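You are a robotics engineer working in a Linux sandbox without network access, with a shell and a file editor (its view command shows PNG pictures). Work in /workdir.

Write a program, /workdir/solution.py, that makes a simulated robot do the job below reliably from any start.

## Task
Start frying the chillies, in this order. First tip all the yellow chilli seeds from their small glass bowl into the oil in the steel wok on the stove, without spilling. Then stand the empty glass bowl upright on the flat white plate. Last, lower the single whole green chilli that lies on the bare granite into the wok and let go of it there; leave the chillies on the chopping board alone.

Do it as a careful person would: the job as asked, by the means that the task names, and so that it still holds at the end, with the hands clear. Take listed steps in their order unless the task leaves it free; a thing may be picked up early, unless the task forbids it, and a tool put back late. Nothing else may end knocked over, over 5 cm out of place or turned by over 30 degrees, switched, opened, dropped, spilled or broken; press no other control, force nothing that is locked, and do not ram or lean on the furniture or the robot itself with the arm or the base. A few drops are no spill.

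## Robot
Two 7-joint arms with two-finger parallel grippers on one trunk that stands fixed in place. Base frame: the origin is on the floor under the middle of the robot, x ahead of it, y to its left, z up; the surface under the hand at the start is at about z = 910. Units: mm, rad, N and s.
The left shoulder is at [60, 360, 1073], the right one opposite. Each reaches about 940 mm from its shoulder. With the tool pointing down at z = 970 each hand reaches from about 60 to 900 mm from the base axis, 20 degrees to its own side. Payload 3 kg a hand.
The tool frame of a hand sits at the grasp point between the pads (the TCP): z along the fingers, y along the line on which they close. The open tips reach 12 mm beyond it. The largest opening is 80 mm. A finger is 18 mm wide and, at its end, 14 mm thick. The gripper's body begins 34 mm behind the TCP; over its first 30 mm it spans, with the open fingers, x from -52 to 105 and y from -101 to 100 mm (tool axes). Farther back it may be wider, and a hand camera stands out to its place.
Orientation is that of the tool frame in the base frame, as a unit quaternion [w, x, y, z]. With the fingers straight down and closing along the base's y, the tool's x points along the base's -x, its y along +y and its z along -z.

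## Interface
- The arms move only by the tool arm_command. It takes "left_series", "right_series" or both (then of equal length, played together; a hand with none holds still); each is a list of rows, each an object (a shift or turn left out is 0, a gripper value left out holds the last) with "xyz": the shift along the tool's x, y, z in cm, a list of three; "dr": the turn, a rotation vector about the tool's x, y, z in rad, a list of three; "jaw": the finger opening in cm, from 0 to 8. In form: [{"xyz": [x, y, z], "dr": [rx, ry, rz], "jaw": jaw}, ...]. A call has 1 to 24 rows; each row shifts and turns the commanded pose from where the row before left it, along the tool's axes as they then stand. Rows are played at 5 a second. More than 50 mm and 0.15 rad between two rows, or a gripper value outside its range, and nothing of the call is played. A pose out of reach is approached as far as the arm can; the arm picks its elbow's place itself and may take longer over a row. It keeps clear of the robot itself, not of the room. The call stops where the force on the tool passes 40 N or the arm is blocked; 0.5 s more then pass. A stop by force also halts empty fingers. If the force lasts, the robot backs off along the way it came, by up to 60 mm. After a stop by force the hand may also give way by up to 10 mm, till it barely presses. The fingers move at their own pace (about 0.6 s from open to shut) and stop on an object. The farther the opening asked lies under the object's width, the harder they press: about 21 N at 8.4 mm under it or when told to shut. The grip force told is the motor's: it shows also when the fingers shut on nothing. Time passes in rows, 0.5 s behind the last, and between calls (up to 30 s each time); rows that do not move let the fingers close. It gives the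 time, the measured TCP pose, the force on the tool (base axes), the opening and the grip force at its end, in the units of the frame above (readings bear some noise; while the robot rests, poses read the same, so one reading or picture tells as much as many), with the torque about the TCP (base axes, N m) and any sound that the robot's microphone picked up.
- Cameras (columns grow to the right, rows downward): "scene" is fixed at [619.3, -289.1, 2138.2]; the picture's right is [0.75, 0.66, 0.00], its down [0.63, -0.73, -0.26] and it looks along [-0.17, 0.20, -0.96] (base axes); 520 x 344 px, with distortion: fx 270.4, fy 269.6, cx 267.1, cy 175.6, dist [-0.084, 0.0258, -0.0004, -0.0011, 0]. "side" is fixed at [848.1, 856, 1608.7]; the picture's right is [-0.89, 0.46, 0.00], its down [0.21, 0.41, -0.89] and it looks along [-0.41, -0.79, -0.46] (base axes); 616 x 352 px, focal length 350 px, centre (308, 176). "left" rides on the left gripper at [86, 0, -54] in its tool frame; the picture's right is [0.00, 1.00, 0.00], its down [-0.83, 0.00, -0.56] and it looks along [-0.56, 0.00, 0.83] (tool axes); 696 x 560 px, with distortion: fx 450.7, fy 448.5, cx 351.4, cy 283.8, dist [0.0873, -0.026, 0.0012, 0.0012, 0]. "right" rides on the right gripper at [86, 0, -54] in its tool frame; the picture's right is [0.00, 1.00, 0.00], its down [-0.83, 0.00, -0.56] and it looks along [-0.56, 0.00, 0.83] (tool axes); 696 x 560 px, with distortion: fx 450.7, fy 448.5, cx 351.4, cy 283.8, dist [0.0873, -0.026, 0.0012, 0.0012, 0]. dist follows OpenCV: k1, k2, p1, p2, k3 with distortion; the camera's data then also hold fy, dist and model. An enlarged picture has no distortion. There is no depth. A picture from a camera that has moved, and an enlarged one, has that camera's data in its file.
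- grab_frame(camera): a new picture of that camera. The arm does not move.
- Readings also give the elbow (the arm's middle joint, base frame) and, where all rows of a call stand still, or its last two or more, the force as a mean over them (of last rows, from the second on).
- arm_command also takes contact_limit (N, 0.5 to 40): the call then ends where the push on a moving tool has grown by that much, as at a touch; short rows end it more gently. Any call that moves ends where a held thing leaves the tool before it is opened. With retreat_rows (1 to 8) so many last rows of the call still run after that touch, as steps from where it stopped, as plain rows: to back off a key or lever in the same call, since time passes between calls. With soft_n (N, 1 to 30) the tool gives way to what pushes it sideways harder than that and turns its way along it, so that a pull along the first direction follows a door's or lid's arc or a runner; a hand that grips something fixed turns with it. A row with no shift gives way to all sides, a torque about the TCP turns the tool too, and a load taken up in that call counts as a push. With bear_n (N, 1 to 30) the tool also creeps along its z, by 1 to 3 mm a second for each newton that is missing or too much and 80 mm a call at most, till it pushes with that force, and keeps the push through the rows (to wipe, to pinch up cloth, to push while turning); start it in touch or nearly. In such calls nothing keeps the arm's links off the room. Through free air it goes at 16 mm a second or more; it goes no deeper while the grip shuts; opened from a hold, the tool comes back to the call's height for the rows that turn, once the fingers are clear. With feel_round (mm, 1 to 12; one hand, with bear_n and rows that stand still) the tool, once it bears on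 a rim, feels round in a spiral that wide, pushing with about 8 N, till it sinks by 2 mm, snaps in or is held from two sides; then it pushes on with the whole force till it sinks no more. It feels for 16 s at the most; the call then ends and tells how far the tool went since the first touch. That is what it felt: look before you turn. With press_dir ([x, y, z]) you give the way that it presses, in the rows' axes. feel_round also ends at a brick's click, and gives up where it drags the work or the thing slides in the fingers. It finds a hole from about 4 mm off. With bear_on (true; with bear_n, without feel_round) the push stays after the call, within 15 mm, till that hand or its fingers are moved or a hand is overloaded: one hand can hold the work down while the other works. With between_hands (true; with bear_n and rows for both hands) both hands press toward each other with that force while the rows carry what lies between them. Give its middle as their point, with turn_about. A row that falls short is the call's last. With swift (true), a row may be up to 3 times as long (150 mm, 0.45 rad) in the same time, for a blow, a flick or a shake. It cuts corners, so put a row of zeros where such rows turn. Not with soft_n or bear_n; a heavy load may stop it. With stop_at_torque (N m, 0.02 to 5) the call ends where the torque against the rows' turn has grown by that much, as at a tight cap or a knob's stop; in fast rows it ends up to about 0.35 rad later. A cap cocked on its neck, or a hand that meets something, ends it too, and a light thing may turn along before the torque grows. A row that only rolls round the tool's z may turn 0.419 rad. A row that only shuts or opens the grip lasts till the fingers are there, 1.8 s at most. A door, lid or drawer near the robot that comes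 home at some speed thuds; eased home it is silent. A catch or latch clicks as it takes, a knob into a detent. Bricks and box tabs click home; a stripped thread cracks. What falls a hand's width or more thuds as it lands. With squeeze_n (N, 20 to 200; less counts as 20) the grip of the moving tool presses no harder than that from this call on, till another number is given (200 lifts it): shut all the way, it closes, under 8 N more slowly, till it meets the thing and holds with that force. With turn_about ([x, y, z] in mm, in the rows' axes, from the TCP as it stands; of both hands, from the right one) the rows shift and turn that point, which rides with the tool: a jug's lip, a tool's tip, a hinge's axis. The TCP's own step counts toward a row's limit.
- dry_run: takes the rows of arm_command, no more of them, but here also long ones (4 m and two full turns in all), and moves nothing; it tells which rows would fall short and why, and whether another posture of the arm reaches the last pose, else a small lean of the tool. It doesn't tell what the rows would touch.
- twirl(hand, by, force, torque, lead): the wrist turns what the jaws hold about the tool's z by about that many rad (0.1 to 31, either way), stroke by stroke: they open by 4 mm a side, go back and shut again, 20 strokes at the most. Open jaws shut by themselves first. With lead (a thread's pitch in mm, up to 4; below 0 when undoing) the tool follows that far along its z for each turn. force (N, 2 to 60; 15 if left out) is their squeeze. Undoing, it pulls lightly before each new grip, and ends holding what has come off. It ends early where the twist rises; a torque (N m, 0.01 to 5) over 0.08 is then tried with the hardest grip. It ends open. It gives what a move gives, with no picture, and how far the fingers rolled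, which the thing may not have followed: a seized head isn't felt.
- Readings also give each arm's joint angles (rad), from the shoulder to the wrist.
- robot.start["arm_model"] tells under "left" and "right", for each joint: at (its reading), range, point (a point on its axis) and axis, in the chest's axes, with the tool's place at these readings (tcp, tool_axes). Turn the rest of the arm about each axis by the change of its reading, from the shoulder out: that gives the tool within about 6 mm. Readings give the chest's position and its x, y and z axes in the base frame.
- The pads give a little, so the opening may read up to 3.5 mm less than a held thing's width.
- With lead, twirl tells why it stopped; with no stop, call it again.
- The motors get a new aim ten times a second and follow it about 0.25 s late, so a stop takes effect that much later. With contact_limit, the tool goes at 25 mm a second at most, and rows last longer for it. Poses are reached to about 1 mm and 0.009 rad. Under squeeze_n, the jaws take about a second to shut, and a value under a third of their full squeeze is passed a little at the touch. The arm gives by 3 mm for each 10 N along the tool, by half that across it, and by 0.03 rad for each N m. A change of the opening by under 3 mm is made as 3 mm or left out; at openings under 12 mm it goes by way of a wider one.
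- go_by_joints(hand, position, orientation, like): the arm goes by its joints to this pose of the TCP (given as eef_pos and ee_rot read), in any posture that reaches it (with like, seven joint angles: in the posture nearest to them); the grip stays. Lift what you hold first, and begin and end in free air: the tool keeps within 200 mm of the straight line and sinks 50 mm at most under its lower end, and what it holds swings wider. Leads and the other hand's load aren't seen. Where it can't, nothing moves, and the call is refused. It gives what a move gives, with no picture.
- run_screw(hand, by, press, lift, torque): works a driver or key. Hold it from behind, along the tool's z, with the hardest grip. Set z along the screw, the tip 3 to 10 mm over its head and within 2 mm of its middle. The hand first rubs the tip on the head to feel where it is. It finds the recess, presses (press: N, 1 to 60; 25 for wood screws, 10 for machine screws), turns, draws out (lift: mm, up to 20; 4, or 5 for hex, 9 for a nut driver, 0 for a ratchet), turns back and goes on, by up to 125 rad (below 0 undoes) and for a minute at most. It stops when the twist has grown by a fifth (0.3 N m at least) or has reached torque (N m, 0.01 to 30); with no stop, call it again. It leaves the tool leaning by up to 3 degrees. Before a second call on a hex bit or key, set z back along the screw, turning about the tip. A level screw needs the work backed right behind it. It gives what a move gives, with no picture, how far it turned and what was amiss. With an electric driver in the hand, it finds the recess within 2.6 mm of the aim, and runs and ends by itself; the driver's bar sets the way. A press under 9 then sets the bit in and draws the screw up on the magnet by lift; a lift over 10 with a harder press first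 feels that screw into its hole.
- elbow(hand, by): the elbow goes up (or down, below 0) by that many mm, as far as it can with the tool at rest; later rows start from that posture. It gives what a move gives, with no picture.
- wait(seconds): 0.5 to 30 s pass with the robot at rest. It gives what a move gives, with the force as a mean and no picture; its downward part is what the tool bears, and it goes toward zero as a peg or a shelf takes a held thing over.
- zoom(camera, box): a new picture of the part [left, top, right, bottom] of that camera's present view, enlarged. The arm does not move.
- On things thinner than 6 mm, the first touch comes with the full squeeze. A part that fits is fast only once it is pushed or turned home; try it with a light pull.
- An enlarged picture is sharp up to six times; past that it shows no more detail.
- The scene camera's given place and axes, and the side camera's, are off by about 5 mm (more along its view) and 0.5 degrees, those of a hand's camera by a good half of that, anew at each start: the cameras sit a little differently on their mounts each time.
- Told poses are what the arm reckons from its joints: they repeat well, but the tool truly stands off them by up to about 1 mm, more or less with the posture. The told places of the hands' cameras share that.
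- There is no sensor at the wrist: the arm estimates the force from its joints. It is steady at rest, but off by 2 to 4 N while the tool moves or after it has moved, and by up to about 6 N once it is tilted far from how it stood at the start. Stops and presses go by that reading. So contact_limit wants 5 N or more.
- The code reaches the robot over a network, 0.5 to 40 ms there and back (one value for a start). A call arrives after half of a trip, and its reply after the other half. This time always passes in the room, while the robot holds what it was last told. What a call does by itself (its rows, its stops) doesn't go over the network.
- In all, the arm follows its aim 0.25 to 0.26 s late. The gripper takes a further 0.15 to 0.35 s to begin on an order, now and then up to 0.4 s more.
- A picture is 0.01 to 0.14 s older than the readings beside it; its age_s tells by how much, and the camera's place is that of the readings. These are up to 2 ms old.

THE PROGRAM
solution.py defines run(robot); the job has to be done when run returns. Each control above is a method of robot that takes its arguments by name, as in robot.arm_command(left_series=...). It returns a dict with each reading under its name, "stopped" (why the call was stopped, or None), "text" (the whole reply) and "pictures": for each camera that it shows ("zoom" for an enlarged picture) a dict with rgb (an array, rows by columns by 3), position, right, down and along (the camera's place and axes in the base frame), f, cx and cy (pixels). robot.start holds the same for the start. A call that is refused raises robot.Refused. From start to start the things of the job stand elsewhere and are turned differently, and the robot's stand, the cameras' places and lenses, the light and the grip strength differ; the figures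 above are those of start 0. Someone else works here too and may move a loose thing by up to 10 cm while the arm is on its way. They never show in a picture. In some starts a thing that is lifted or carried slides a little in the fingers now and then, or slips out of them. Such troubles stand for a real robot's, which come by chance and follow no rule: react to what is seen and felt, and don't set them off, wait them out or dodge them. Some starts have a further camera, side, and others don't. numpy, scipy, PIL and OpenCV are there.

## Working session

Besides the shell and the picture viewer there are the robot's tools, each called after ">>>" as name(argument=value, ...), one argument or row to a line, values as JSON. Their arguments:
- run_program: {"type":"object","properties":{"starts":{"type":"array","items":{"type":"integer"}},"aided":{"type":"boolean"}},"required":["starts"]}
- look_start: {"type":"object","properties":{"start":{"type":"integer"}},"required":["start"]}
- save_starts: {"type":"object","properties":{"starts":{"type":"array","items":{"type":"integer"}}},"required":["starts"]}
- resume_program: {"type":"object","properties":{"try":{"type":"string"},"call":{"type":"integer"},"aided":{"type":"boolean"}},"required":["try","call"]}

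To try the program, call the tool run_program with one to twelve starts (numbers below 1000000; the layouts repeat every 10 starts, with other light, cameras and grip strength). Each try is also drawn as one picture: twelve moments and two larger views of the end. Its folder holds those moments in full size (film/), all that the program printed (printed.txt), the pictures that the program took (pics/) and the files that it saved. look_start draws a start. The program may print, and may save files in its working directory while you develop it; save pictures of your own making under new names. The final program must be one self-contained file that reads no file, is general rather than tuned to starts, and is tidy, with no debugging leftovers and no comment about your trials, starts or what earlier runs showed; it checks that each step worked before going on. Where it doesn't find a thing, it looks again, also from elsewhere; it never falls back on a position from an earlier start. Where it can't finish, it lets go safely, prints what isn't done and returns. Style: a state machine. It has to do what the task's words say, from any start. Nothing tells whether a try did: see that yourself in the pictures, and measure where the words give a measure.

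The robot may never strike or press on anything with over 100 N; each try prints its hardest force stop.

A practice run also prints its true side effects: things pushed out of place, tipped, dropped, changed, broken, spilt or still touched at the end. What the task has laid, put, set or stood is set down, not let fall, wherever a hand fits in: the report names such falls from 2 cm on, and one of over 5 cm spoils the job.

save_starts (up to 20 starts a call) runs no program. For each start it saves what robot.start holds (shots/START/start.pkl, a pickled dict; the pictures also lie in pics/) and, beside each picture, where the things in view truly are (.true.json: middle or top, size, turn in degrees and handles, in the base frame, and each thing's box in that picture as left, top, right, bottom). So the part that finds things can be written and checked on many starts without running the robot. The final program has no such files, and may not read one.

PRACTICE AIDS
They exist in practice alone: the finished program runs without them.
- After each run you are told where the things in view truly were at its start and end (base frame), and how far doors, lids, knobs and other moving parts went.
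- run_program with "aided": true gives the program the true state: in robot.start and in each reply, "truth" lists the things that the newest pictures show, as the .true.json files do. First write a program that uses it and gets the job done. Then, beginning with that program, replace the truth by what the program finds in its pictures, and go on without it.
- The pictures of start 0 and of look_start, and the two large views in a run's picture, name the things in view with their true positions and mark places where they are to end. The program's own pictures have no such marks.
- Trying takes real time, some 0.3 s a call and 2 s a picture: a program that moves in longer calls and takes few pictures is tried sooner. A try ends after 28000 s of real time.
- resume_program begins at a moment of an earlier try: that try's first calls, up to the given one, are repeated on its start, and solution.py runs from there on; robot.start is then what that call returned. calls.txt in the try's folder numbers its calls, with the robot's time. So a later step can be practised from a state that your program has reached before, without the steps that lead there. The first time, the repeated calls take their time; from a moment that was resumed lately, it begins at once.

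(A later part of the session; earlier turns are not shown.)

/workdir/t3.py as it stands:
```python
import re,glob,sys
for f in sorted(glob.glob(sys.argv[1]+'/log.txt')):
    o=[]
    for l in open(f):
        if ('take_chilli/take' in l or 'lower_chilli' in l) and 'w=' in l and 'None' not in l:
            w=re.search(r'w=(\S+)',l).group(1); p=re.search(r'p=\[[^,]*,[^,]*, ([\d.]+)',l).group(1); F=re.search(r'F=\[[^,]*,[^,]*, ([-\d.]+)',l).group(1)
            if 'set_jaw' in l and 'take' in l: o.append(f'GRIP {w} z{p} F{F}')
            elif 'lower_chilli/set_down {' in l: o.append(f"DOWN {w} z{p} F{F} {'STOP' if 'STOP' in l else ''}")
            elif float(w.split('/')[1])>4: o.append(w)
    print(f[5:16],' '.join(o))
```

>>> run_program(
  starts=[11,18,13,15],
  aided=true,
)

```text
start 11: the program ran to its end; ended at 248 s after 103 calls; force stops 0; side effects: none; picture: runs/014_start11/film.png
truly, at the start (base frame, mm): chilli seed bowl middle [742.0, 58.0, 929.0], turned 90.0 degrees; steel kadai middle [622.0, -210.0, 1076.0], turned -89.0 degrees; serving plate middle [475.0, 362.0, 920.0], turned -158.0 degrees; chilli middle [409.0, 152.0, 920.0], turned 103.0 degrees
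truly, at the end (base frame, mm): chilli seed bowl middle [473.0, 362.0, 935.0], turned -135.0 degrees; steel kadai middle [622.0, -210.0, 1076.0], turned -89.0 degrees; serving plate middle [475.0, 362.0, 920.0], turned -158.0 degrees; chilli middle [665.0, -196.0, 1041.0], turned -21.0 degrees; steel skimmer middle [557.0, -265.0, 1103.0], turned -141.0 degrees; igniter button middle [490.0, -157.0, 951.0], slid to -0.0 (shut 0.0, open 6.0); large burner head middle [622.0, -210.0, 1008.0], turned -15.0 degrees; pan support middle [622.0, -210.0, 1012.0], turned -43.0 degrees; front left burner knob middle [472.0, -222.0, 954.0], turned to 0.0 degrees (shut 0.0, open 170.0); salt pot lid middle [775.0, 165.0, 984.0], turned -90.0 degrees
truly, parts that move: front left burner knob turns from 0 (shut) to 170 (open) degrees: 0 at the start, 0 to 0 on the way, 0 at the end; igniter button slides from 0 (shut) to 6 (open) mm: -0 at the start, -0 to -0 on the way, -0 at the end; back left burner knob turns from 0 (shut) to 170 (open) degrees: 0 at the start, 0 to 0 on the way, 0 at the end; back right burner knob turns from 0 (shut) to 170 (open) degrees: 0 at the start, 0 to 0 on the way, 0 at the end; top drawer unit drawer slides from 0 (shut) to 475 (open) mm: 0 at the start, 0 to 0 on the way, 0 at the end; second drawer unit drawer slides from 0 (shut) to 475 (open) mm: 0 at the start, 0 to 0 on the way, 0 at the end
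All done.

start 18: the program ran to its end; ended at 232 s after 103 calls; force stops 0; side effects: none; picture: runs/014_start18/film.png
truly, at the start (base frame, mm): chilli seed bowl middle [626.0, 64.0, 929.0], turned -139.0 degrees; steel kadai middle [672.0, -160.0, 1076.0], turned -89.0 degrees; serving plate middle [494.0, 396.0, 920.0], turned -139.0 degrees; chilli middle [486.0, 137.0, 920.0], turned 139.0 degrees
truly, at the end (base frame, mm): chilli seed bowl middle [495.0, 395.0, 935.0], turned 10.0 degrees; steel kadai middle [672.0, -160.0, 1076.0], turned -89.0 degrees; serving plate middle [494.0, 396.0, 920.0], turned -139.0 degrees; chilli middle [715.0, -154.0, 1042.0], turned -22.0 degrees; steel skimmer middle [607.0, -216.0, 1103.0], turned -142.0 degrees; igniter button middle [540.0, -107.0, 951.0], slid to -0.0 (shut 0.0, open 6.0); front left burner knob middle [522.0, -172.0, 954.0], turned to 0.0 degrees (shut 0.0, open 170.0); large burner head middle [672.0, -160.0, 1008.0], turned -15.0 degrees; pan support middle [672.0, -160.0, 1012.0], turned -43.0 degrees; back left burner knob middle [522.0, -305.0, 954.0], turned to 0.0 degrees (shut 0.0, open 170.0)
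truly, parts that move: front left burner knob turns from 0 (shut) to 170 (open) degrees: 0 at the start, 0 to 0 on the way, 0 at the end; igniter button slides from 0 (shut) to 6 (open) mm: -0 at the start, -0 to -0 on the way, -0 at the end; back left burner knob turns from 0 (shut) to 170 (open) degrees: 0 at the start, 0 to 0 on the way, 0 at the end; top drawer unit drawer slides from 0 (shut) to 475 (open) mm: 0 at the start, 0 to 0 on the way, 0 at the end; back right burner knob turns from 0 (shut) to 170 (open) degrees: 0 at the start, 0 to 0 on the way, 0 at the end; second drawer unit drawer slides from 0 (shut) to 475 (open) mm: 0 at the start, 0 to 0 on the way, 0 at the end
All done.

start 13: the program ran to its end; ended at 250 s after 103 calls; force stops 0; side effects: none; picture: runs/014_start13/film.png
truly, at the start (base frame, mm): chilli seed bowl middle [801.0, 54.0, 929.0], turned -63.0 degrees; steel kadai middle [622.0, -210.0, 1076.0], turned -89.0 degrees; serving plate middle [366.0, 382.0, 920.0], turned -2.0 degrees; chilli middle [402.0, 198.0, 920.0], turned 63.0 degrees
truly, at the end (base frame, mm): chilli seed bowl middle [366.0, 382.0, 935.0], turned 157.0 degrees; steel kadai middle [622.0, -210.0, 1076.0], turned -89.0 degrees; serving plate middle [366.0, 382.0, 920.0], turned -2.0 degrees; chilli middle [596.0, -175.0, 1047.0], turned 137.0 degrees; steel skimmer middle [558.0, -265.0, 1103.0], turned -142.0 degrees; igniter button middle [490.0, -157.0, 951.0], slid to -0.0 (shut 0.0, open 6.0); front left burner knob middle [472.0, -222.0, 954.0], turned to 0.0 degrees (shut 0.0, open 170.0); pan support middle [622.0, -210.0, 1012.0], turned -43.0 degrees; back left burner knob middle [472.0, -355.0, 954.0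], turned to 0.0 degrees (shut 0.0, open 170.0)
truly, parts that move: front left burner knob turns from 0 (shut) to 170 (open) degrees: 0 at the start, 0 to 0 on the way, 0 at the end; igniter button slides from 0 (shut) to 6 (open) mm: -0 at the start, -0 to -0 on the way, -0 at the end; back left burner knob turns from 0 (shut) to 170 (open) degrees: 0 at the start, 0 to 0 on the way, 0 at the end; back right burner knob turns from 0 (shut) to 170 (open) degrees: 0 at the start, 0 to 0 on the way, 0 at the end; top drawer unit drawer slides from 0 (shut) to 475 (open) mm: 0 at the start, 0 to 0 on the way, 0 at the end; second drawer unit drawer slides from 0 (shut) to 475 (open) mm: 0 at the start, 0 to 0 on the way, 0 at the end
All done.

start 15: the program ran to its end; ended at 246 s after 103 calls; force stops 0; side effects: none; picture: runs/014_start15/film.png
truly, at the start (base frame, mm): chilli seed bowl middle [529.0, 128.0, 929.0], turned -65.0 degrees; steel kadai middle [622.0, -160.0, 1076.0], turned -89.0 degrees; serving plate middle [372.0, 390.0, 920.0], turned 76.0 degrees; chilli middle [303.0, 148.0, 920.0], turned 112.0 degrees; steel skimmer middle [558.0, -215.0, 1103.0], turned -142.0 degrees; large burner head middle [622.0, -160.0, 1008.0], turned -15.0 degrees; pan support middle [622.0, -160.0, 1012.0], turned -43.0 degrees; back left burner knob middle [472.0, -305.0, 954.0], turned to 0.0 degrees (shut 0.0, open 170.0); front left burner knob middle [472.0, -172.0, 954.0], turned to 0.0 degrees (shut 0.0, open 170.0); small burner head middle [617.0, -475.0, 1008.0], turned -40.0 degrees; pan support middle [617.0, -475.0, 1012.0], turned -41.0 degrees; igniter button middle [490.0, -107.0, 951.0], slid to -0.0 (shut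 0.0, open 6.0)
truly, at the end (base frame, mm): chilli seed bowl middle [373.0, 391.0, 935.0], turned 115.0 degrees; steel kadai middle [622.0, -160.0, 1076.0], turned -89.0 degrees; serving plate middle [372.0, 390.0, 920.0], turned 76.0 degrees; chilli middle [658.0, -151.0, 1041.0], turned -20.0 degrees; steel skimmer middle [558.0, -216.0, 1103.0], turned -143.0 degrees; igniter button middle [490.0, -107.0, 951.0], slid to -0.0 (shut 0.0, open 6.0); large burner head middle [622.0, -160.0, 1008.0], turned -15.0 degrees; pan support middle [622.0, -160.0, 1012.0], turned -43.0 degrees; front left burner knob middle [472.0, -172.0, 954.0], turned to 0.0 degrees (shut 0.0, open 170.0); back left burner knob middle [472.0, -305.0, 954.0], turned to 0.0 degrees (shut 0.0, open 170.0)
truly, parts that move: back left burner knob turns from 0 (shut) to 170 (open) degrees: 0 at the start, 0 to 0 on the way, 0 at the end; front left burner knob turns from 0 (shut) to 170 (open) degrees: 0 at the start, 0 to 0 on the way, 0 at the end; igniter button slides from 0 (shut) to 6 (open) mm: -0 at the start, -0 to -0 on the way, -0 at the end; top drawer unit drawer slides from 0 (shut) to 475 (open) mm: 0 at the start, 0 to 0 on the way, 0 at the end; back right burner knob turns from 0 (shut) to 170 (open) degrees: 0 at the start, 0 to 0 on the way, 0 at the end; second drawer unit drawer slides from 0 (shut) to 475 (open) mm: 0 at the start, 0 to 0 on the way, 0 at the end
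All done.
```

```bash
cd /workdir && python3 t3.py 'runs/014_*'
```

```text
014_start11 GRIP 14.7/19.0 z926.7 F-0.1 14.0/17.2 14.0/18.0 14.0/17.3 13.8/19.6 13.8/19.6 DOWN 13.6/18.3 z1055.5 F2.0 STOP
014_start13 GRIP 13.9/16.5 z926.1 F-0.3 13.9/15.9 13.9/16.2 13.9/15.6 13.3/17.5 13.3/17.0 DOWN 13.3/17.4 z1056.7 F0.2 
014_start15 GRIP 14.9/19.5 z926.4 F2.2 14.6/19.4 14.6/19.9 14.6/19.7 11.2/17.1 11.2/17.4 DOWN 11.2/17.0 z1052.4 F1.6 
014_start18 GRIP 14.3/17.9 z925.6 F0.6 14.3/18.3 14.3/17.6 14.0/17.6 14.0/17.5 14.0/17.9 DOWN 14.0/17.4 z1055.7 F2.9 
```

>>> run_program(
  starts=[21,22,23,24,25,26,27,28,29,30],
  aided=true,
)

```text
start 21: the program ran to its end; ended at 432 s after 202 calls; force stops 0; side effects: spilled 7 ml or g; something was spilt; picture: runs/015_start21/film.png
truly, at the start (base frame, mm): chilli seed bowl middle [742.0, 58.0, 929.0], turned 90.0 degrees; steel kadai middle [622.0, -210.0, 1076.0], turned -89.0 degrees; serving plate middle [475.0, 362.0, 920.0], turned -158.0 degrees; chilli middle [409.0, 152.0, 920.0], turned 103.0 degrees
truly, at the end (base frame, mm): chilli seed bowl middle [406.0, 389.0, 935.0], turned -101.0 degrees; steel kadai middle [622.0, -210.0, 1076.0], turned -89.0 degrees; serving plate middle [406.0, 389.0, 920.0], turned -155.0 degrees; chilli middle [665.0, -199.0, 1041.0], turned -32.0 degrees; steel skimmer middle [557.0, -266.0, 1103.0], turned -143.0 degrees; igniter button middle [490.0, -157.0, 951.0], slid to -0.0 (shut 0.0, open 6.0); pan support middle [622.0, -210.0, 1012.0], turned -43.0 degrees; front left burner knob middle [472.0, -222.0, 954.0], turned to 0.0 degrees (shut 0.0, open 170.0); back left burner knob middle [472.0, -355.0, 954.0], turned to 0.0 degrees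 (shut 0.0, open 170.0)
truly, parts that move: front left burner knob turns from 0 (shut) to 170 (open) degrees: 0 at the start, 0 to 0 on the way, 0 at the end; igniter button slides from 0 (shut) to 6 (open) mm: -0 at the start, -0 to -0 on the way, -0 at the end; back left burner knob turns from 0 (shut) to 170 (open) degrees: 0 at the start, 0 to 0 on the way, 0 at the end; top drawer unit drawer slides from 0 (shut) to 475 (open) mm: 0 at the start, 0 to 0 on the way, 0 at the end; back right burner knob turns from 0 (shut) to 170 (open) degrees: 0 at the start, 0 to 0 on the way, 0 at the end; second drawer unit drawer slides from 0 (shut) to 475 (open) mm: 0 at the start, 0 to 0 on the way, 0 at the end
TAKE_BOWL: stopped in row 12 (left hand): the held thing left the tool; the commanded pose is now the measured one
TAKE_BOWL: stopped in row 6 (left hand): the held thing left the tool; the commanded pose is now the measured one
All done.

start 22: the program ran to its end; ended at 271 s after 105 calls; force stops 0; side effects: none; picture: runs/015_start22/film.png
truly, at the start (base frame, mm): chilli seed bowl middle [678.0, 162.0, 929.0], turned 43.0 degrees; steel kadai middle [672.0, -210.0, 1076.0], turned -89.0 degrees; serving plate middle [449.0, 485.0, 920.0], turned -22.0 degrees; chilli middle [365.0, 266.0, 920.0], turned -72.0 degrees; steel skimmer middle [608.0, -265.0, 1103.0], turned -142.0 degrees
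truly, at the end (base frame, mm): chilli seed bowl middle [450.0, 487.0, 935.0], turned -121.0 degrees; steel kadai middle [672.0, -210.0, 1076.0], turned -89.0 degrees; serving plate middle [449.0, 485.0, 920.0], turned -22.0 degrees; chilli middle [712.0, -205.0, 1040.0], turned -34.0 degrees; igniter button middle [540.0, -157.0, 951.0], slid to -0.0 (shut 0.0, open 6.0); steel skimmer middle [608.0, -266.0, 1103.0], turned -143.0 degrees; front left burner knob middle [522.0, -222.0, 954.0], turned to 0.0 degrees (shut 0.0, open 170.0); large burner head middle [672.0, -210.0, 1008.0], turned -15.0 degrees; pan support middle [672.0, -210.0, 1012.0], turned -43.0 degrees
truly, parts that move: front left burner knob turns from 0 (shut) to 170 (open) degrees: 0 at the start, 0 to 0 on the way, 0 at the end; igniter button slides from 0 (shut) to 6 (open) mm: -0 at the start, -0 to -0 on the way, -0 at the end; top drawer unit drawer slides from 0 (shut) to 475 (open) mm: 0 at the start, 0 to 0 on the way, 0 at the end; back left burner knob turns from 0 (shut) to 170 (open) degrees: 0 at the start, 0 to 0 on the way, 0 at the end; back right burner knob turns from 0 (shut) to 170 (open) degrees: 0 at the start, 0 to 0 on the way, 0 at the end; second drawer unit drawer slides from 0 (shut) to 475 (open) mm: 0 at the start, 0 to 0 on the way, 0 at the end
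All done.

start 23: the program ran to its end; ended at 260 s after 103 calls; force stops 0; side effects: none; picture: runs/015_start23/film.png
truly, at the start (base frame, mm): chilli seed bowl middle [801.0, 54.0, 929.0], turned -63.0 degrees; steel kadai middle [622.0, -210.0, 1076.0], turned -89.0 degrees; serving plate middle [366.0, 382.0, 920.0], turned -2.0 degrees; chilli middle [402.0, 198.0, 920.0], turned 63.0 degrees; steel skimmer middle [558.0, -265.0, 1103.0], turned -142.0 degrees
truly, at the end (base frame, mm): chilli seed bowl middle [367.0, 382.0, 935.0], turned 157.0 degrees; steel kadai middle [622.0, -210.0, 1076.0], turned -89.0 degrees; serving plate middle [366.0, 382.0, 920.0], turned -2.0 degrees; chilli middle [601.0, -178.0, 1046.0], turned 137.0 degrees; steel skimmer middle [558.0, -265.0, 1103.0], turned -142.0 degrees; igniter button middle [490.0, -157.0, 951.0], slid to -0.0 (shut 0.0, open 6.0); large burner head middle [622.0, -210.0, 1008.0], turned -15.0 degrees; front left burner knob middle [472.0, -222.0, 954.0], turned to 0.0 degrees (shut 0.0, open 170.0); pan support middle [622.0, -210.0, 1012.0], turned -43.0 degrees; back left burner knob middle [472.0, -355.0, 954.0], turned to 0.0 degrees (shut 0.0, open 170.0)
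truly, parts that move: front left burner knob turns from 0 (shut) to 170 (open) degrees: 0 at the start, 0 to 0 on the way, 0 at the end; igniter button slides from 0 (shut) to 6 (open) mm: -0 at the start, -0 to -0 on the way, -0 at the end; back left burner knob turns from 0 (shut) to 170 (open) degrees: 0 at the start, 0 to 0 on the way, 0 at the end; back right burner knob turns from 0 (shut) to 170 (open) degrees: 0 at the start, 0 to 0 on the way, 0 at the end; top drawer unit drawer slides from 0 (shut) to 475 (open) mm: 0 at the start, 0 to 0 on the way, 0 at the end; second drawer unit drawer slides from 0 (shut) to 475 (open) mm: 0 at the start, 0 to 0 on the way, 0 at the end
All done.

start 24: the program ran to its end; ended at 259 s after 103 calls; force stops 0; side effects: none; picture: runs/015_start24/film.png
truly, at the start (base frame, mm): chilli seed bowl middle [518.0, 190.0, 929.0], turned 104.0 degrees; steel kadai middle [622.0, -210.0, 1076.0], turned -89.0 degrees; serving plate middle [349.0, 431.0, 920.0], turned 93.0 degrees; chilli middle [345.0, 62.0, 920.0], turned -7.0 degrees
truly, at the end (base frame, mm): chilli seed bowl middle [348.0, 431.0, 935.0], turned -61.0 degrees; steel kadai middle [622.0, -210.0, 1076.0], turned -89.0 degrees; serving plate middle [349.0, 431.0, 920.0], turned 93.0 degrees; chilli middle [602.0, -179.0, 1045.0], turned 138.0 degrees; steel skimmer middle [557.0, -265.0, 1103.0], turned -142.0 degrees; igniter button middle [490.0, -157.0, 951.0], slid to -0.0 (shut 0.0, open 6.0); large burner head middle [622.0, -210.0, 1008.0], turned -15.0 degrees; front left burner knob middle [472.0, -222.0, 954.0], turned to 0.0 degrees (shut 0.0, open 170.0); pan support middle [622.0, -210.0, 1012.0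], turned -43.0 degrees; back left burner knob middle [472.0, -355.0, 954.0], turned to 0.0 degrees (shut 0.0, open 170.0)
truly, parts that move: front left burner knob turns from 0 (shut) to 170 (open) degrees: 0 at the start, 0 to 0 on the way, 0 at the end; igniter button slides from 0 (shut) to 6 (open) mm: -0 at the start, -0 to -0 on the way, -0 at the end; top drawer unit drawer slides from 0 (shut) to 475 (open) mm: 0 at the start, 0 to 0 on the way, 0 at the end; second drawer unit drawer slides from 0 (shut) to 475 (open) mm: 0 at the start, 0 to 0 on the way, 0 at the end; back left burner knob turns from 0 (shut) to 170 (open) degrees: 0 at the start, 0 to 0 on the way, 0 at the end; back right burner knob turns from 0 (shut) to 170 (open) degrees: 0 at the start, 0 to 0 on the way, 0 at the end
All done.

start 25: the program ran to its end; ended at 258 s after 112 calls; force stops 0; side effects: none; picture: runs/015_start25/film.png
truly, at the start (base frame, mm): chilli seed bowl middle [529.0, 128.0, 929.0], turned -65.0 degrees; steel kadai middle [622.0, -160.0, 1076.0], turned -89.0 degrees; serving plate middle [372.0, 390.0, 920.0], turned 76.0 degrees; chilli middle [303.0, 148.0, 920.0], turned 112.0 degrees; steel skimmer middle [558.0, -215.0, 1103.0], turned -142.0 degrees
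truly, at the end (base frame, mm): chilli seed bowl middle [371.0, 391.0, 935.0], turned -126.0 degrees; steel kadai middle [622.0, -160.0, 1076.0], turned -89.0 degrees; serving plate middle [372.0, 390.0, 920.0], turned 76.0 degrees; chilli middle [665.0, -165.0, 1044.0], turned -34.0 degrees; steel skimmer middle [557.0, -215.0, 1103.0], turned -142.0 degrees; igniter button middle [490.0, -107.0, 951.0], slid to -0.0 (shut 0.0, open 6.0); large burner head middle [622.0, -160.0, 1008.0], turned -15.0 degrees; pan support middle [622.0, -160.0, 1012.0], turned -43.0 degrees; front left burner knob middle [472.0, -172.0, 954.0], turned to 0.0 degrees (shut 0.0, open 170.0); back left burner knob middle [472.0, -305.0, 954.0], turned to 0.0 degrees (shut 0.0, open 170.0)
truly, parts that move: front left burner knob turns from 0 (shut) to 170 (open) degrees: 0 at the start, 0 to 0 on the way, 0 at the end; igniter button slides from 0 (shut) to 6 (open) mm: -0 at the start, -0 to -0 on the way, -0 at the end; back left burner knob turns from 0 (shut) to 170 (open) degrees: 0 at the start, 0 to 0 on the way, 0 at the end; top drawer unit drawer slides from 0 (shut) to 475 (open) mm: 0 at the start, 0 to 0 on the way, 0 at the end; back right burner knob turns from 0 (shut) to 170 (open) degrees: 0 at the start, 0 to 0 on the way, 0 at the end; second drawer unit drawer slides from 0 (shut) to 475 (open) mm: 0 at the start, 0 to 0 on the way, 0 at the end
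All done.

start 26: the program ran to its end; ended at 253 s after 103 calls; force stops 0; side effects: none; picture: runs/015_start26/film.png
truly, at the start (base frame, mm): chilli seed bowl middle [678.0, 77.0, 929.0], turned 14.0 degrees; steel kadai middle [622.0, -160.0, 1076.0], turned -89.0 degrees; serving plate middle [472.0, 420.0, 920.0], turned -180.0 degrees; chilli middle [396.0, 164.0, 920.0], turned 172.0 degrees; steel skimmer middle [558.0, -215.0, 1103.0], turned -142.0 degrees
truly, at the end (base frame, mm): chilli seed bowl middle [472.0, 421.0, 935.0], turned -76.0 degrees; steel kadai middle [622.0, -160.0, 1076.0], turned -89.0 degrees; serving plate middle [472.0, 420.0, 920.0], turned -180.0 degrees; chilli middle [655.0, -184.0, 1045.0], turned -48.0 degrees; steel skimmer middle [558.0, -215.0, 1103.0], turned -142.0 degrees; igniter button middle [490.0, -107.0, 951.0], slid to -0.0 (shut 0.0, open 6.0); large burner head middle [622.0, -160.0, 1008.0], turned -15.0 degrees; pan support middle [622.0, -160.0, 1012.0], turned -43.0 degrees; front left burner knob middle [472.0, -172.0, 954.0], turned to 0.0 degrees (shut 0.0, open 170.0); back left burner knob middle [472.0, -305.0, 954.0], turned to 0.0 degrees (shut 0.0, open 170.0)
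truly, parts that move: front left burner knob turns from 0 (shut) to 170 (open) degrees: 0 at the start, 0 to 0 on the way, 0 at the end; igniter button slides from 0 (shut) to 6 (open) mm: -0 at the start, -0 to -0 on the way, -0 at the end; back left burner knob turns from 0 (shut) to 170 (open) degrees: 0 at the start, 0 to 0 on the way, 0 at the end; back right burner knob turns from 0 (shut) to 170 (open) degrees: 0 at the start, 0 to 0 on the way, 0 at the end; top drawer unit drawer slides from 0 (shut) to 475 (open) mm: 0 at the start, 0 to 0 on the way, 0 at the end; second drawer unit drawer slides from 0 (shut) to 475 (open) mm: 0 at the start, 0 to 0 on the way, 0 at the end
All done.

start 27: the program ran to its end; ended at 252 s after 102 calls; force stops 0; side effects: none; picture: runs/015_start27/film.png
truly, at the start (base frame, mm): chilli seed bowl middle [629.0, 88.0, 929.0], turned -49.0 degrees; steel kadai middle [622.0, -210.0, 1076.0], turned -89.0 degrees; serving plate middle [378.0, 446.0, 920.0], turned 103.0 degrees; chilli middle [290.0, 158.0, 920.0], turned 75.0 degrees; steel skimmer middle [558.0, -265.0, 1103.0], turned -142.0 degrees
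truly, at the end (base frame, mm): chilli seed bowl middle [377.0, 446.0, 935.0], turned -93.0 degrees; steel kadai middle [622.0, -210.0, 1076.0], turned -89.0 degrees; serving plate middle [378.0, 446.0, 920.0], turned 103.0 degrees; chilli middle [666.0, -218.0, 1043.0], turned -34.0 degrees; steel skimmer middle [557.0, -265.0, 1103.0], turned -142.0 degrees; igniter button middle [490.0, -157.0, 951.0], slid to -0.0 (shut 0.0, open 6.0); pan support middle [622.0, -210.0, 1012.0], turned -43.0 degrees; front left burner knob middle [472.0, -222.0, 954.0], turned to 0.0 degrees (shut 0.0, open 170.0); back left burner knob middle [472.0, -355.0, 954.0], turned to 0.0 degrees (shut 0.0, open 170.0)
truly, parts that move: front left burner knob turns from 0 (shut) to 170 (open) degrees: 0 at the start, 0 to 0 on the way, 0 at the end; igniter button slides from 0 (shut) to 6 (open) mm: -0 at the start, -0 to -0 on the way, -0 at the end; back left burner knob turns from 0 (shut) to 170 (open) degrees: 0 at the start, 0 to 0 on the way, 0 at the end; top drawer unit drawer slides from 0 (shut) to 475 (open) mm: 0 at the start, 0 to 0 on the way, 0 at the end; back right burner knob turns from 0 (shut) to 170 (open) degrees: 0 at the start, 0 to 0 on the way, 0 at the end; second drawer unit drawer slides from 0 (shut) to 475 (open) mm: 0 at the start, 0 to 0 on the way, 0 at the end
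All done.

start 28: the program ran to its end; ended at 246 s after 102 calls; force stops 0; side effects: none; picture: runs/015_start28/film.png
truly, at the start (base frame, mm): chilli seed bowl middle [626.0, 64.0, 929.0], turned -139.0 degrees; steel kadai middle [672.0, -160.0, 1076.0], turned -89.0 degrees; serving plate middle [494.0, 396.0, 920.0], turned -139.0 degrees; chilli middle [486.0, 137.0, 920.0], turned 139.0 degrees; steel skimmer middle [608.0, -215.0, 1103.0], turned -142.0 degrees
truly, at the end (base frame, mm): chilli seed bowl middle [497.0, 397.0, 935.0], turned 141.0 degrees; steel kadai middle [672.0, -160.0, 1076.0], turned -89.0 degrees; serving plate middle [494.0, 396.0, 920.0], turned -139.0 degrees; chilli middle [711.0, -151.0, 1040.0], turned -22.0 degrees; steel skimmer middle [607.0, -216.0, 1103.0], turned -143.0 degrees; igniter button middle [540.0, -107.0, 951.0], slid to -0.0 (shut 0.0, open 6.0); front left burner knob middle [522.0, -172.0, 954.0], turned to 0.0 degrees (shut 0.0, open 170.0); pan support middle [672.0, -160.0, 1012.0], turned -43.0 degrees; back left burner knob middle [522.0, -305.0, 954.0], turned to 0.0 degrees (shut 0.0, open 170.0)
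truly, parts that move: front left burner knob turns from 0 (shut) to 170 (open) degrees: 0 at the start, 0 to 0 on the way, 0 at the end; igniter button slides from 0 (shut) to 6 (open) mm: -0 at the start, -0 to -0 on the way, -0 at the end; back left burner knob turns from 0 (shut) to 170 (open) degrees: 0 at the start, 0 to 0 on the way, 0 at the end; top drawer unit drawer slides from 0 (shut) to 475 (open) mm: 0 at the start, 0 to 0 on the way, 0 at the end; back right burner knob turns from 0 (shut) to 170 (open) degrees: 0 at the start, 0 to 0 on the way, 0 at the end; second drawer unit drawer slides from 0 (shut) to 475 (open) mm: 0 at the start, 0 to 0 on the way, 0 at the end
All done.

start 29: the program ran to its end; ended at 248 s after 102 calls; force stops 0; side effects: none; picture: runs/015_start29/film.png
truly, at the start (base frame, mm): chilli seed bowl middle [693.0, 56.0, 929.0], turned 167.0 degrees; steel kadai middle [622.0, -160.0, 1076.0], turned -89.0 degrees; serving plate middle [428.0, 372.0, 920.0], turned 125.0 degrees; chilli middle [492.0, 136.0, 920.0], turned -88.0 degrees; steel skimmer middle [558.0, -215.0, 1103.0], turned -142.0 degrees; pan support middle [622.0, -160.0, 1012.0], turned -43.0 degrees; front left burner knob middle [472.0, -172.0, 954.0], turned to 0.0 degrees (shut 0.0, open 170.0)
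truly, at the end (base frame, mm): chilli seed bowl middle [432.0, 372.0, 935.0], turned 77.0 degrees; steel kadai middle [622.0, -160.0, 1076.0], turned -89.0 degrees; serving plate middle [428.0, 372.0, 920.0], turned 125.0 degrees; chilli middle [598.0, -128.0, 1046.0], turned 135.0 degrees; steel skimmer middle [558.0, -215.0, 1103.0], turned -142.0 degrees; igniter button middle [490.0, -107.0, 951.0], slid to -0.0 (shut 0.0, open 6.0); pan support middle [622.0, -160.0, 1012.0], turned -43.0 degrees; front left burner knob middle [472.0, -172.0, 954.0], turned to 0.0 degrees (shut 0.0, open 170.0); back left burner knob middle [472.0, -305.0, 954.0], turned to 0.0 degrees (shut 0.0, open 170.0)
truly, parts that move: front left burner knob turns from 0 (shut) to 170 (open) degrees: 0 at the start, 0 to 0 on the way, 0 at the end; igniter button slides from 0 (shut) to 6 (open) mm: -0 at the start, -0 to -0 on the way, -0 at the end; back left burner knob turns from 0 (shut) to 170 (open) degrees: 0 at the start, 0 to 0 on the way, 0 at the end; back right burner knob turns from 0 (shut) to 170 (open) degrees: 0 at the start, 0 to 0 on the way, 0 at the end; top drawer unit drawer slides from 0 (shut) to 475 (open) mm: 0 at the start, 0 to 0 on the way, 0 at the end; second drawer unit drawer slides from 0 (shut) to 475 (open) mm: 0 at the start, 0 to 0 on the way, 0 at the end
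All done.

start 30: the program ran to its end; ended at 257 s after 103 calls; force stops 0; side effects: none; picture: runs/015_start30/film.png
truly, at the start (base frame, mm): chilli seed bowl middle [531.0, 147.0, 929.0], turned -128.0 degrees; steel kadai middle [622.0, -210.0, 1076.0], turned -89.0 degrees; serving plate middle [427.0, 370.0, 920.0], turned 91.0 degrees; chilli middle [391.0, 106.0, 920.0], turned -5.0 degrees
truly, at the end (base frame, mm): chilli seed bowl middle [427.0, 370.0, 935.0], turned 52.0 degrees; steel kadai middle [622.0, -210.0, 1076.0], turned -89.0 degrees; serving plate middle [427.0, 370.0, 920.0], turned 91.0 degrees; chilli middle [603.0, -176.0, 1045.0], turned 136.0 degrees; steel skimmer middle [557.0, -265.0, 1103.0], turned -142.0 degrees; igniter button middle [490.0, -157.0, 951.0], slid to -0.0 (shut 0.0, open 6.0); pan support middle [622.0, -210.0, 1012.0], turned -43.0 degrees; front left burner knob middle [472.0, -222.0, 954.0], turned to 0.0 degrees (shut 0.0, open 170.0); back left burner knob middle [472.0, -355.0, 954.0], turned to 0.0 degrees (shut 0.0, open 170.0)
truly, parts that move: front left burner knob turns from 0 (shut) to 170 (open) degrees: 0 at the start, 0 to 0 on the way, 0 at the end; igniter button slides from 0 (shut) to 6 (open) mm: -0 at the start, -0 to -0 on the way, -0 at the end; top drawer unit drawer slides from 0 (shut) to 475 (open) mm: 0 at the start, 0 to 0 on the way, 0 at the end; back left burner knob turns from 0 (shut) to 170 (open) degrees: 0 at the start, 0 to 0 on the way, 0 at the end; back right burner knob turns from 0 (shut) to 170 (open) degrees: 0 at the start, 0 to 0 on the way, 0 at the end; second drawer unit drawer slides from 0 (shut) to 475 (open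) mm: 0 at the start, 0 to 0 on the way, 0 at the end
All done.
```

```bash
cd /workdir && cat > t4.py <<'E'
import re,sys
last=None
for l in open(f'runs/{sys.argv[1]}/log.txt'):
    if 'PIC' in l:
        s=re.findall(r"\('(chilli seed |serving plat|chilli)', (\[[^\]]*\]), ([-\d.]+), ([-\d.]+)",l)
        s={a[:8]:b.replace('.0','')+f'{float(c):.0f}/{d}' for a,b,c,d in s}
        ch={k:v for k,v in s.items() if (last or {}).get(k)!=v}; last={**(last or {}),**s}
        if ch: print(l.split()[0],l.split()[1][:22],ch)
    elif re.search(sys.argv[2],l): print(re.sub(r"q=\[[^\]]*\]|'left_series': |'hand': 'left', 'like': \[[^\]]*\]","",l)[:190].strip())
E
python3 t4.py 015_start21 'take_bowl/take|recover'; python3 t4.py 015_start25 'recover|REFUSED|short' | cut -c1-220 | tail -8; grep -c "go_over {'left_series': [23]} p=None" runs/015_start25/log.txt
```

```text
2 find_wok/look {'chilli s': '[742, 58, 929]90/0', 'serving ': '[475, 362, 920]-158/0', 'chilli': '[409, 152, 920]103/0'}
42 t=99.2 take_bowl/take/go/move {3, 'contact_limit': 6.0} p=[742.4, 56.7, 941.6] F=[0.3, -0.6, -0.2] w=80.0/0.0
43 t=100.4 take_bowl/take/set_jaw {1, 'squeeze_n': 25.0} p=[742.5, 56.8, 941.8] F=[-0.6, -0.2, 2.5] w=71.6/24.0
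44 t=103.5 take_bowl/take/back_out/move {22} p=[701.1, 95.8, 1071.5] F=[0.4, 0.4, -0.3] w=53.9/0.0  STOP stopped in row 12 (left hand): the held thing left the tool; the commanded pose is no
45 t=105.1 recover/wait {'seconds': 1.0} p=[701.2, 95.8, 1071.7] F=[0.4, 0.2, 0.1] w=5.9/0.1
46 t=108.6 recover/back_out/move {15} p=[558.5, 153.7, 1238.8] F=[0.1, 0.2, 0.6] w=0.0/8.9
48 find_bowl/search_views {'chilli s': '[582, 234, 929]84/0'}
90 take_bowl/look {'serving ': '[406, 389, 920]-155/0'}
91 t=186.9 take_bowl/take/go/move {3, 'contact_limit': 6.0} p=[581.7, 232.4, 941.3] F=[0.0, 1.0, 0.9] w=80.0/0.1
92 t=188.2 take_bowl/take/set_jaw {1, 'squeeze_n': 25.0} p=[581.6, 232.4, 941.3] F=[1.1, 1.0, -0.6] w=70.6/23.0
93 t=190.0 take_bowl/take/back_out/move {22} p=[581.6, 232.8, 1004.2] F=[0.0, 0.7, -0.3] w=48.0/0.1  STOP stopped in row 6 (left hand): the held thing left the tool; the commanded pose is no
94 t=191.6 recover/wait {'seconds': 1.0} p=[581.7, 232.9, 1004.3] F=[0.4, 0.2, -0.5] w=0.0/6.5
95 t=192.9 recover/set_jaw {1} p=[581.7, 232.8, 1004.3] F=[0.4, 0.3, -0.5] w=79.6/0.1
96 t=196.8 recover/back_out/move {17} p=[581.3, 232.9, 1239.7] F=[0.6, 0.0, -0.4] w=79.6/0.1
98 find_bowl/search_views {'chilli s': '[577, 243, 929]80/0'}
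141 t=274.3 take_bowl/take/go/move {3, 'contact_limit': 6.0} p=[576.0, 243.1, 941.2] F=[0.4, 0.9, 0.3] w=79.6/0.0
142 t=275.6 take_bowl/take/set_jaw {1, 'squeeze_n': 25.0} p=[576.0, 243.2, 941.7] F=[0.8, 0.5, 0.9] w=70.7/22.9
143 t=280.6 take_bowl/take/back_out/move {22} p=[576.7, 241.7, 1240.3] F=[1.0, 0.4, -0.7] w=70.7/22.9
147 pour/wok_has_moved/loo {'chilli s': '[473, -34, 1223]-116/0'}
156 pour/look {'chilli s': '[473, -34, 1223]-116/1'}
157 pour/look {'chilli s': '[473, -34, 1222]-116/1'}
159 stand_bowl/plate_views {'chilli s': '[432, 351, 1318]71/24'}
163 stand_bowl/look {'chilli s': '[405, 388, 1059]-101/1'}
169 check_bowl/plate_views {'chilli s': '[406, 389, 935]-101/0'}
196 lower_chilli/wok_has_m {'chilli': '[451, -12, 1234]-14/25'}
202 check_chilli/look {'chilli': '[665, -199, 1041]-32/153'}
57 pour/wok_has_moved/loo {'chilli s': '[491, -20, 1224]-148/0'}
58 pour/look {'chilli s': '[491, -21, 1224]-148/0'}
66 pour/look {'chilli s': '[491, -20, 1224]-149/1'}
69 stand_bowl/plate_views {'chilli s': '[403, 382, 1306]55/34'}
73 stand_bowl/look {'chilli s': '[371, 391, 1061]-126/1'}
79 check_bowl/plate_views {'chilli s': '[371, 391, 935]-126/0'}
106 lower_chilli/wok_has_m {'chilli': '[460, -1, 1228]-24/54'}
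112 check_chilli/look {'chilli': '[665, -165, 1044]-34/145'}
4
```

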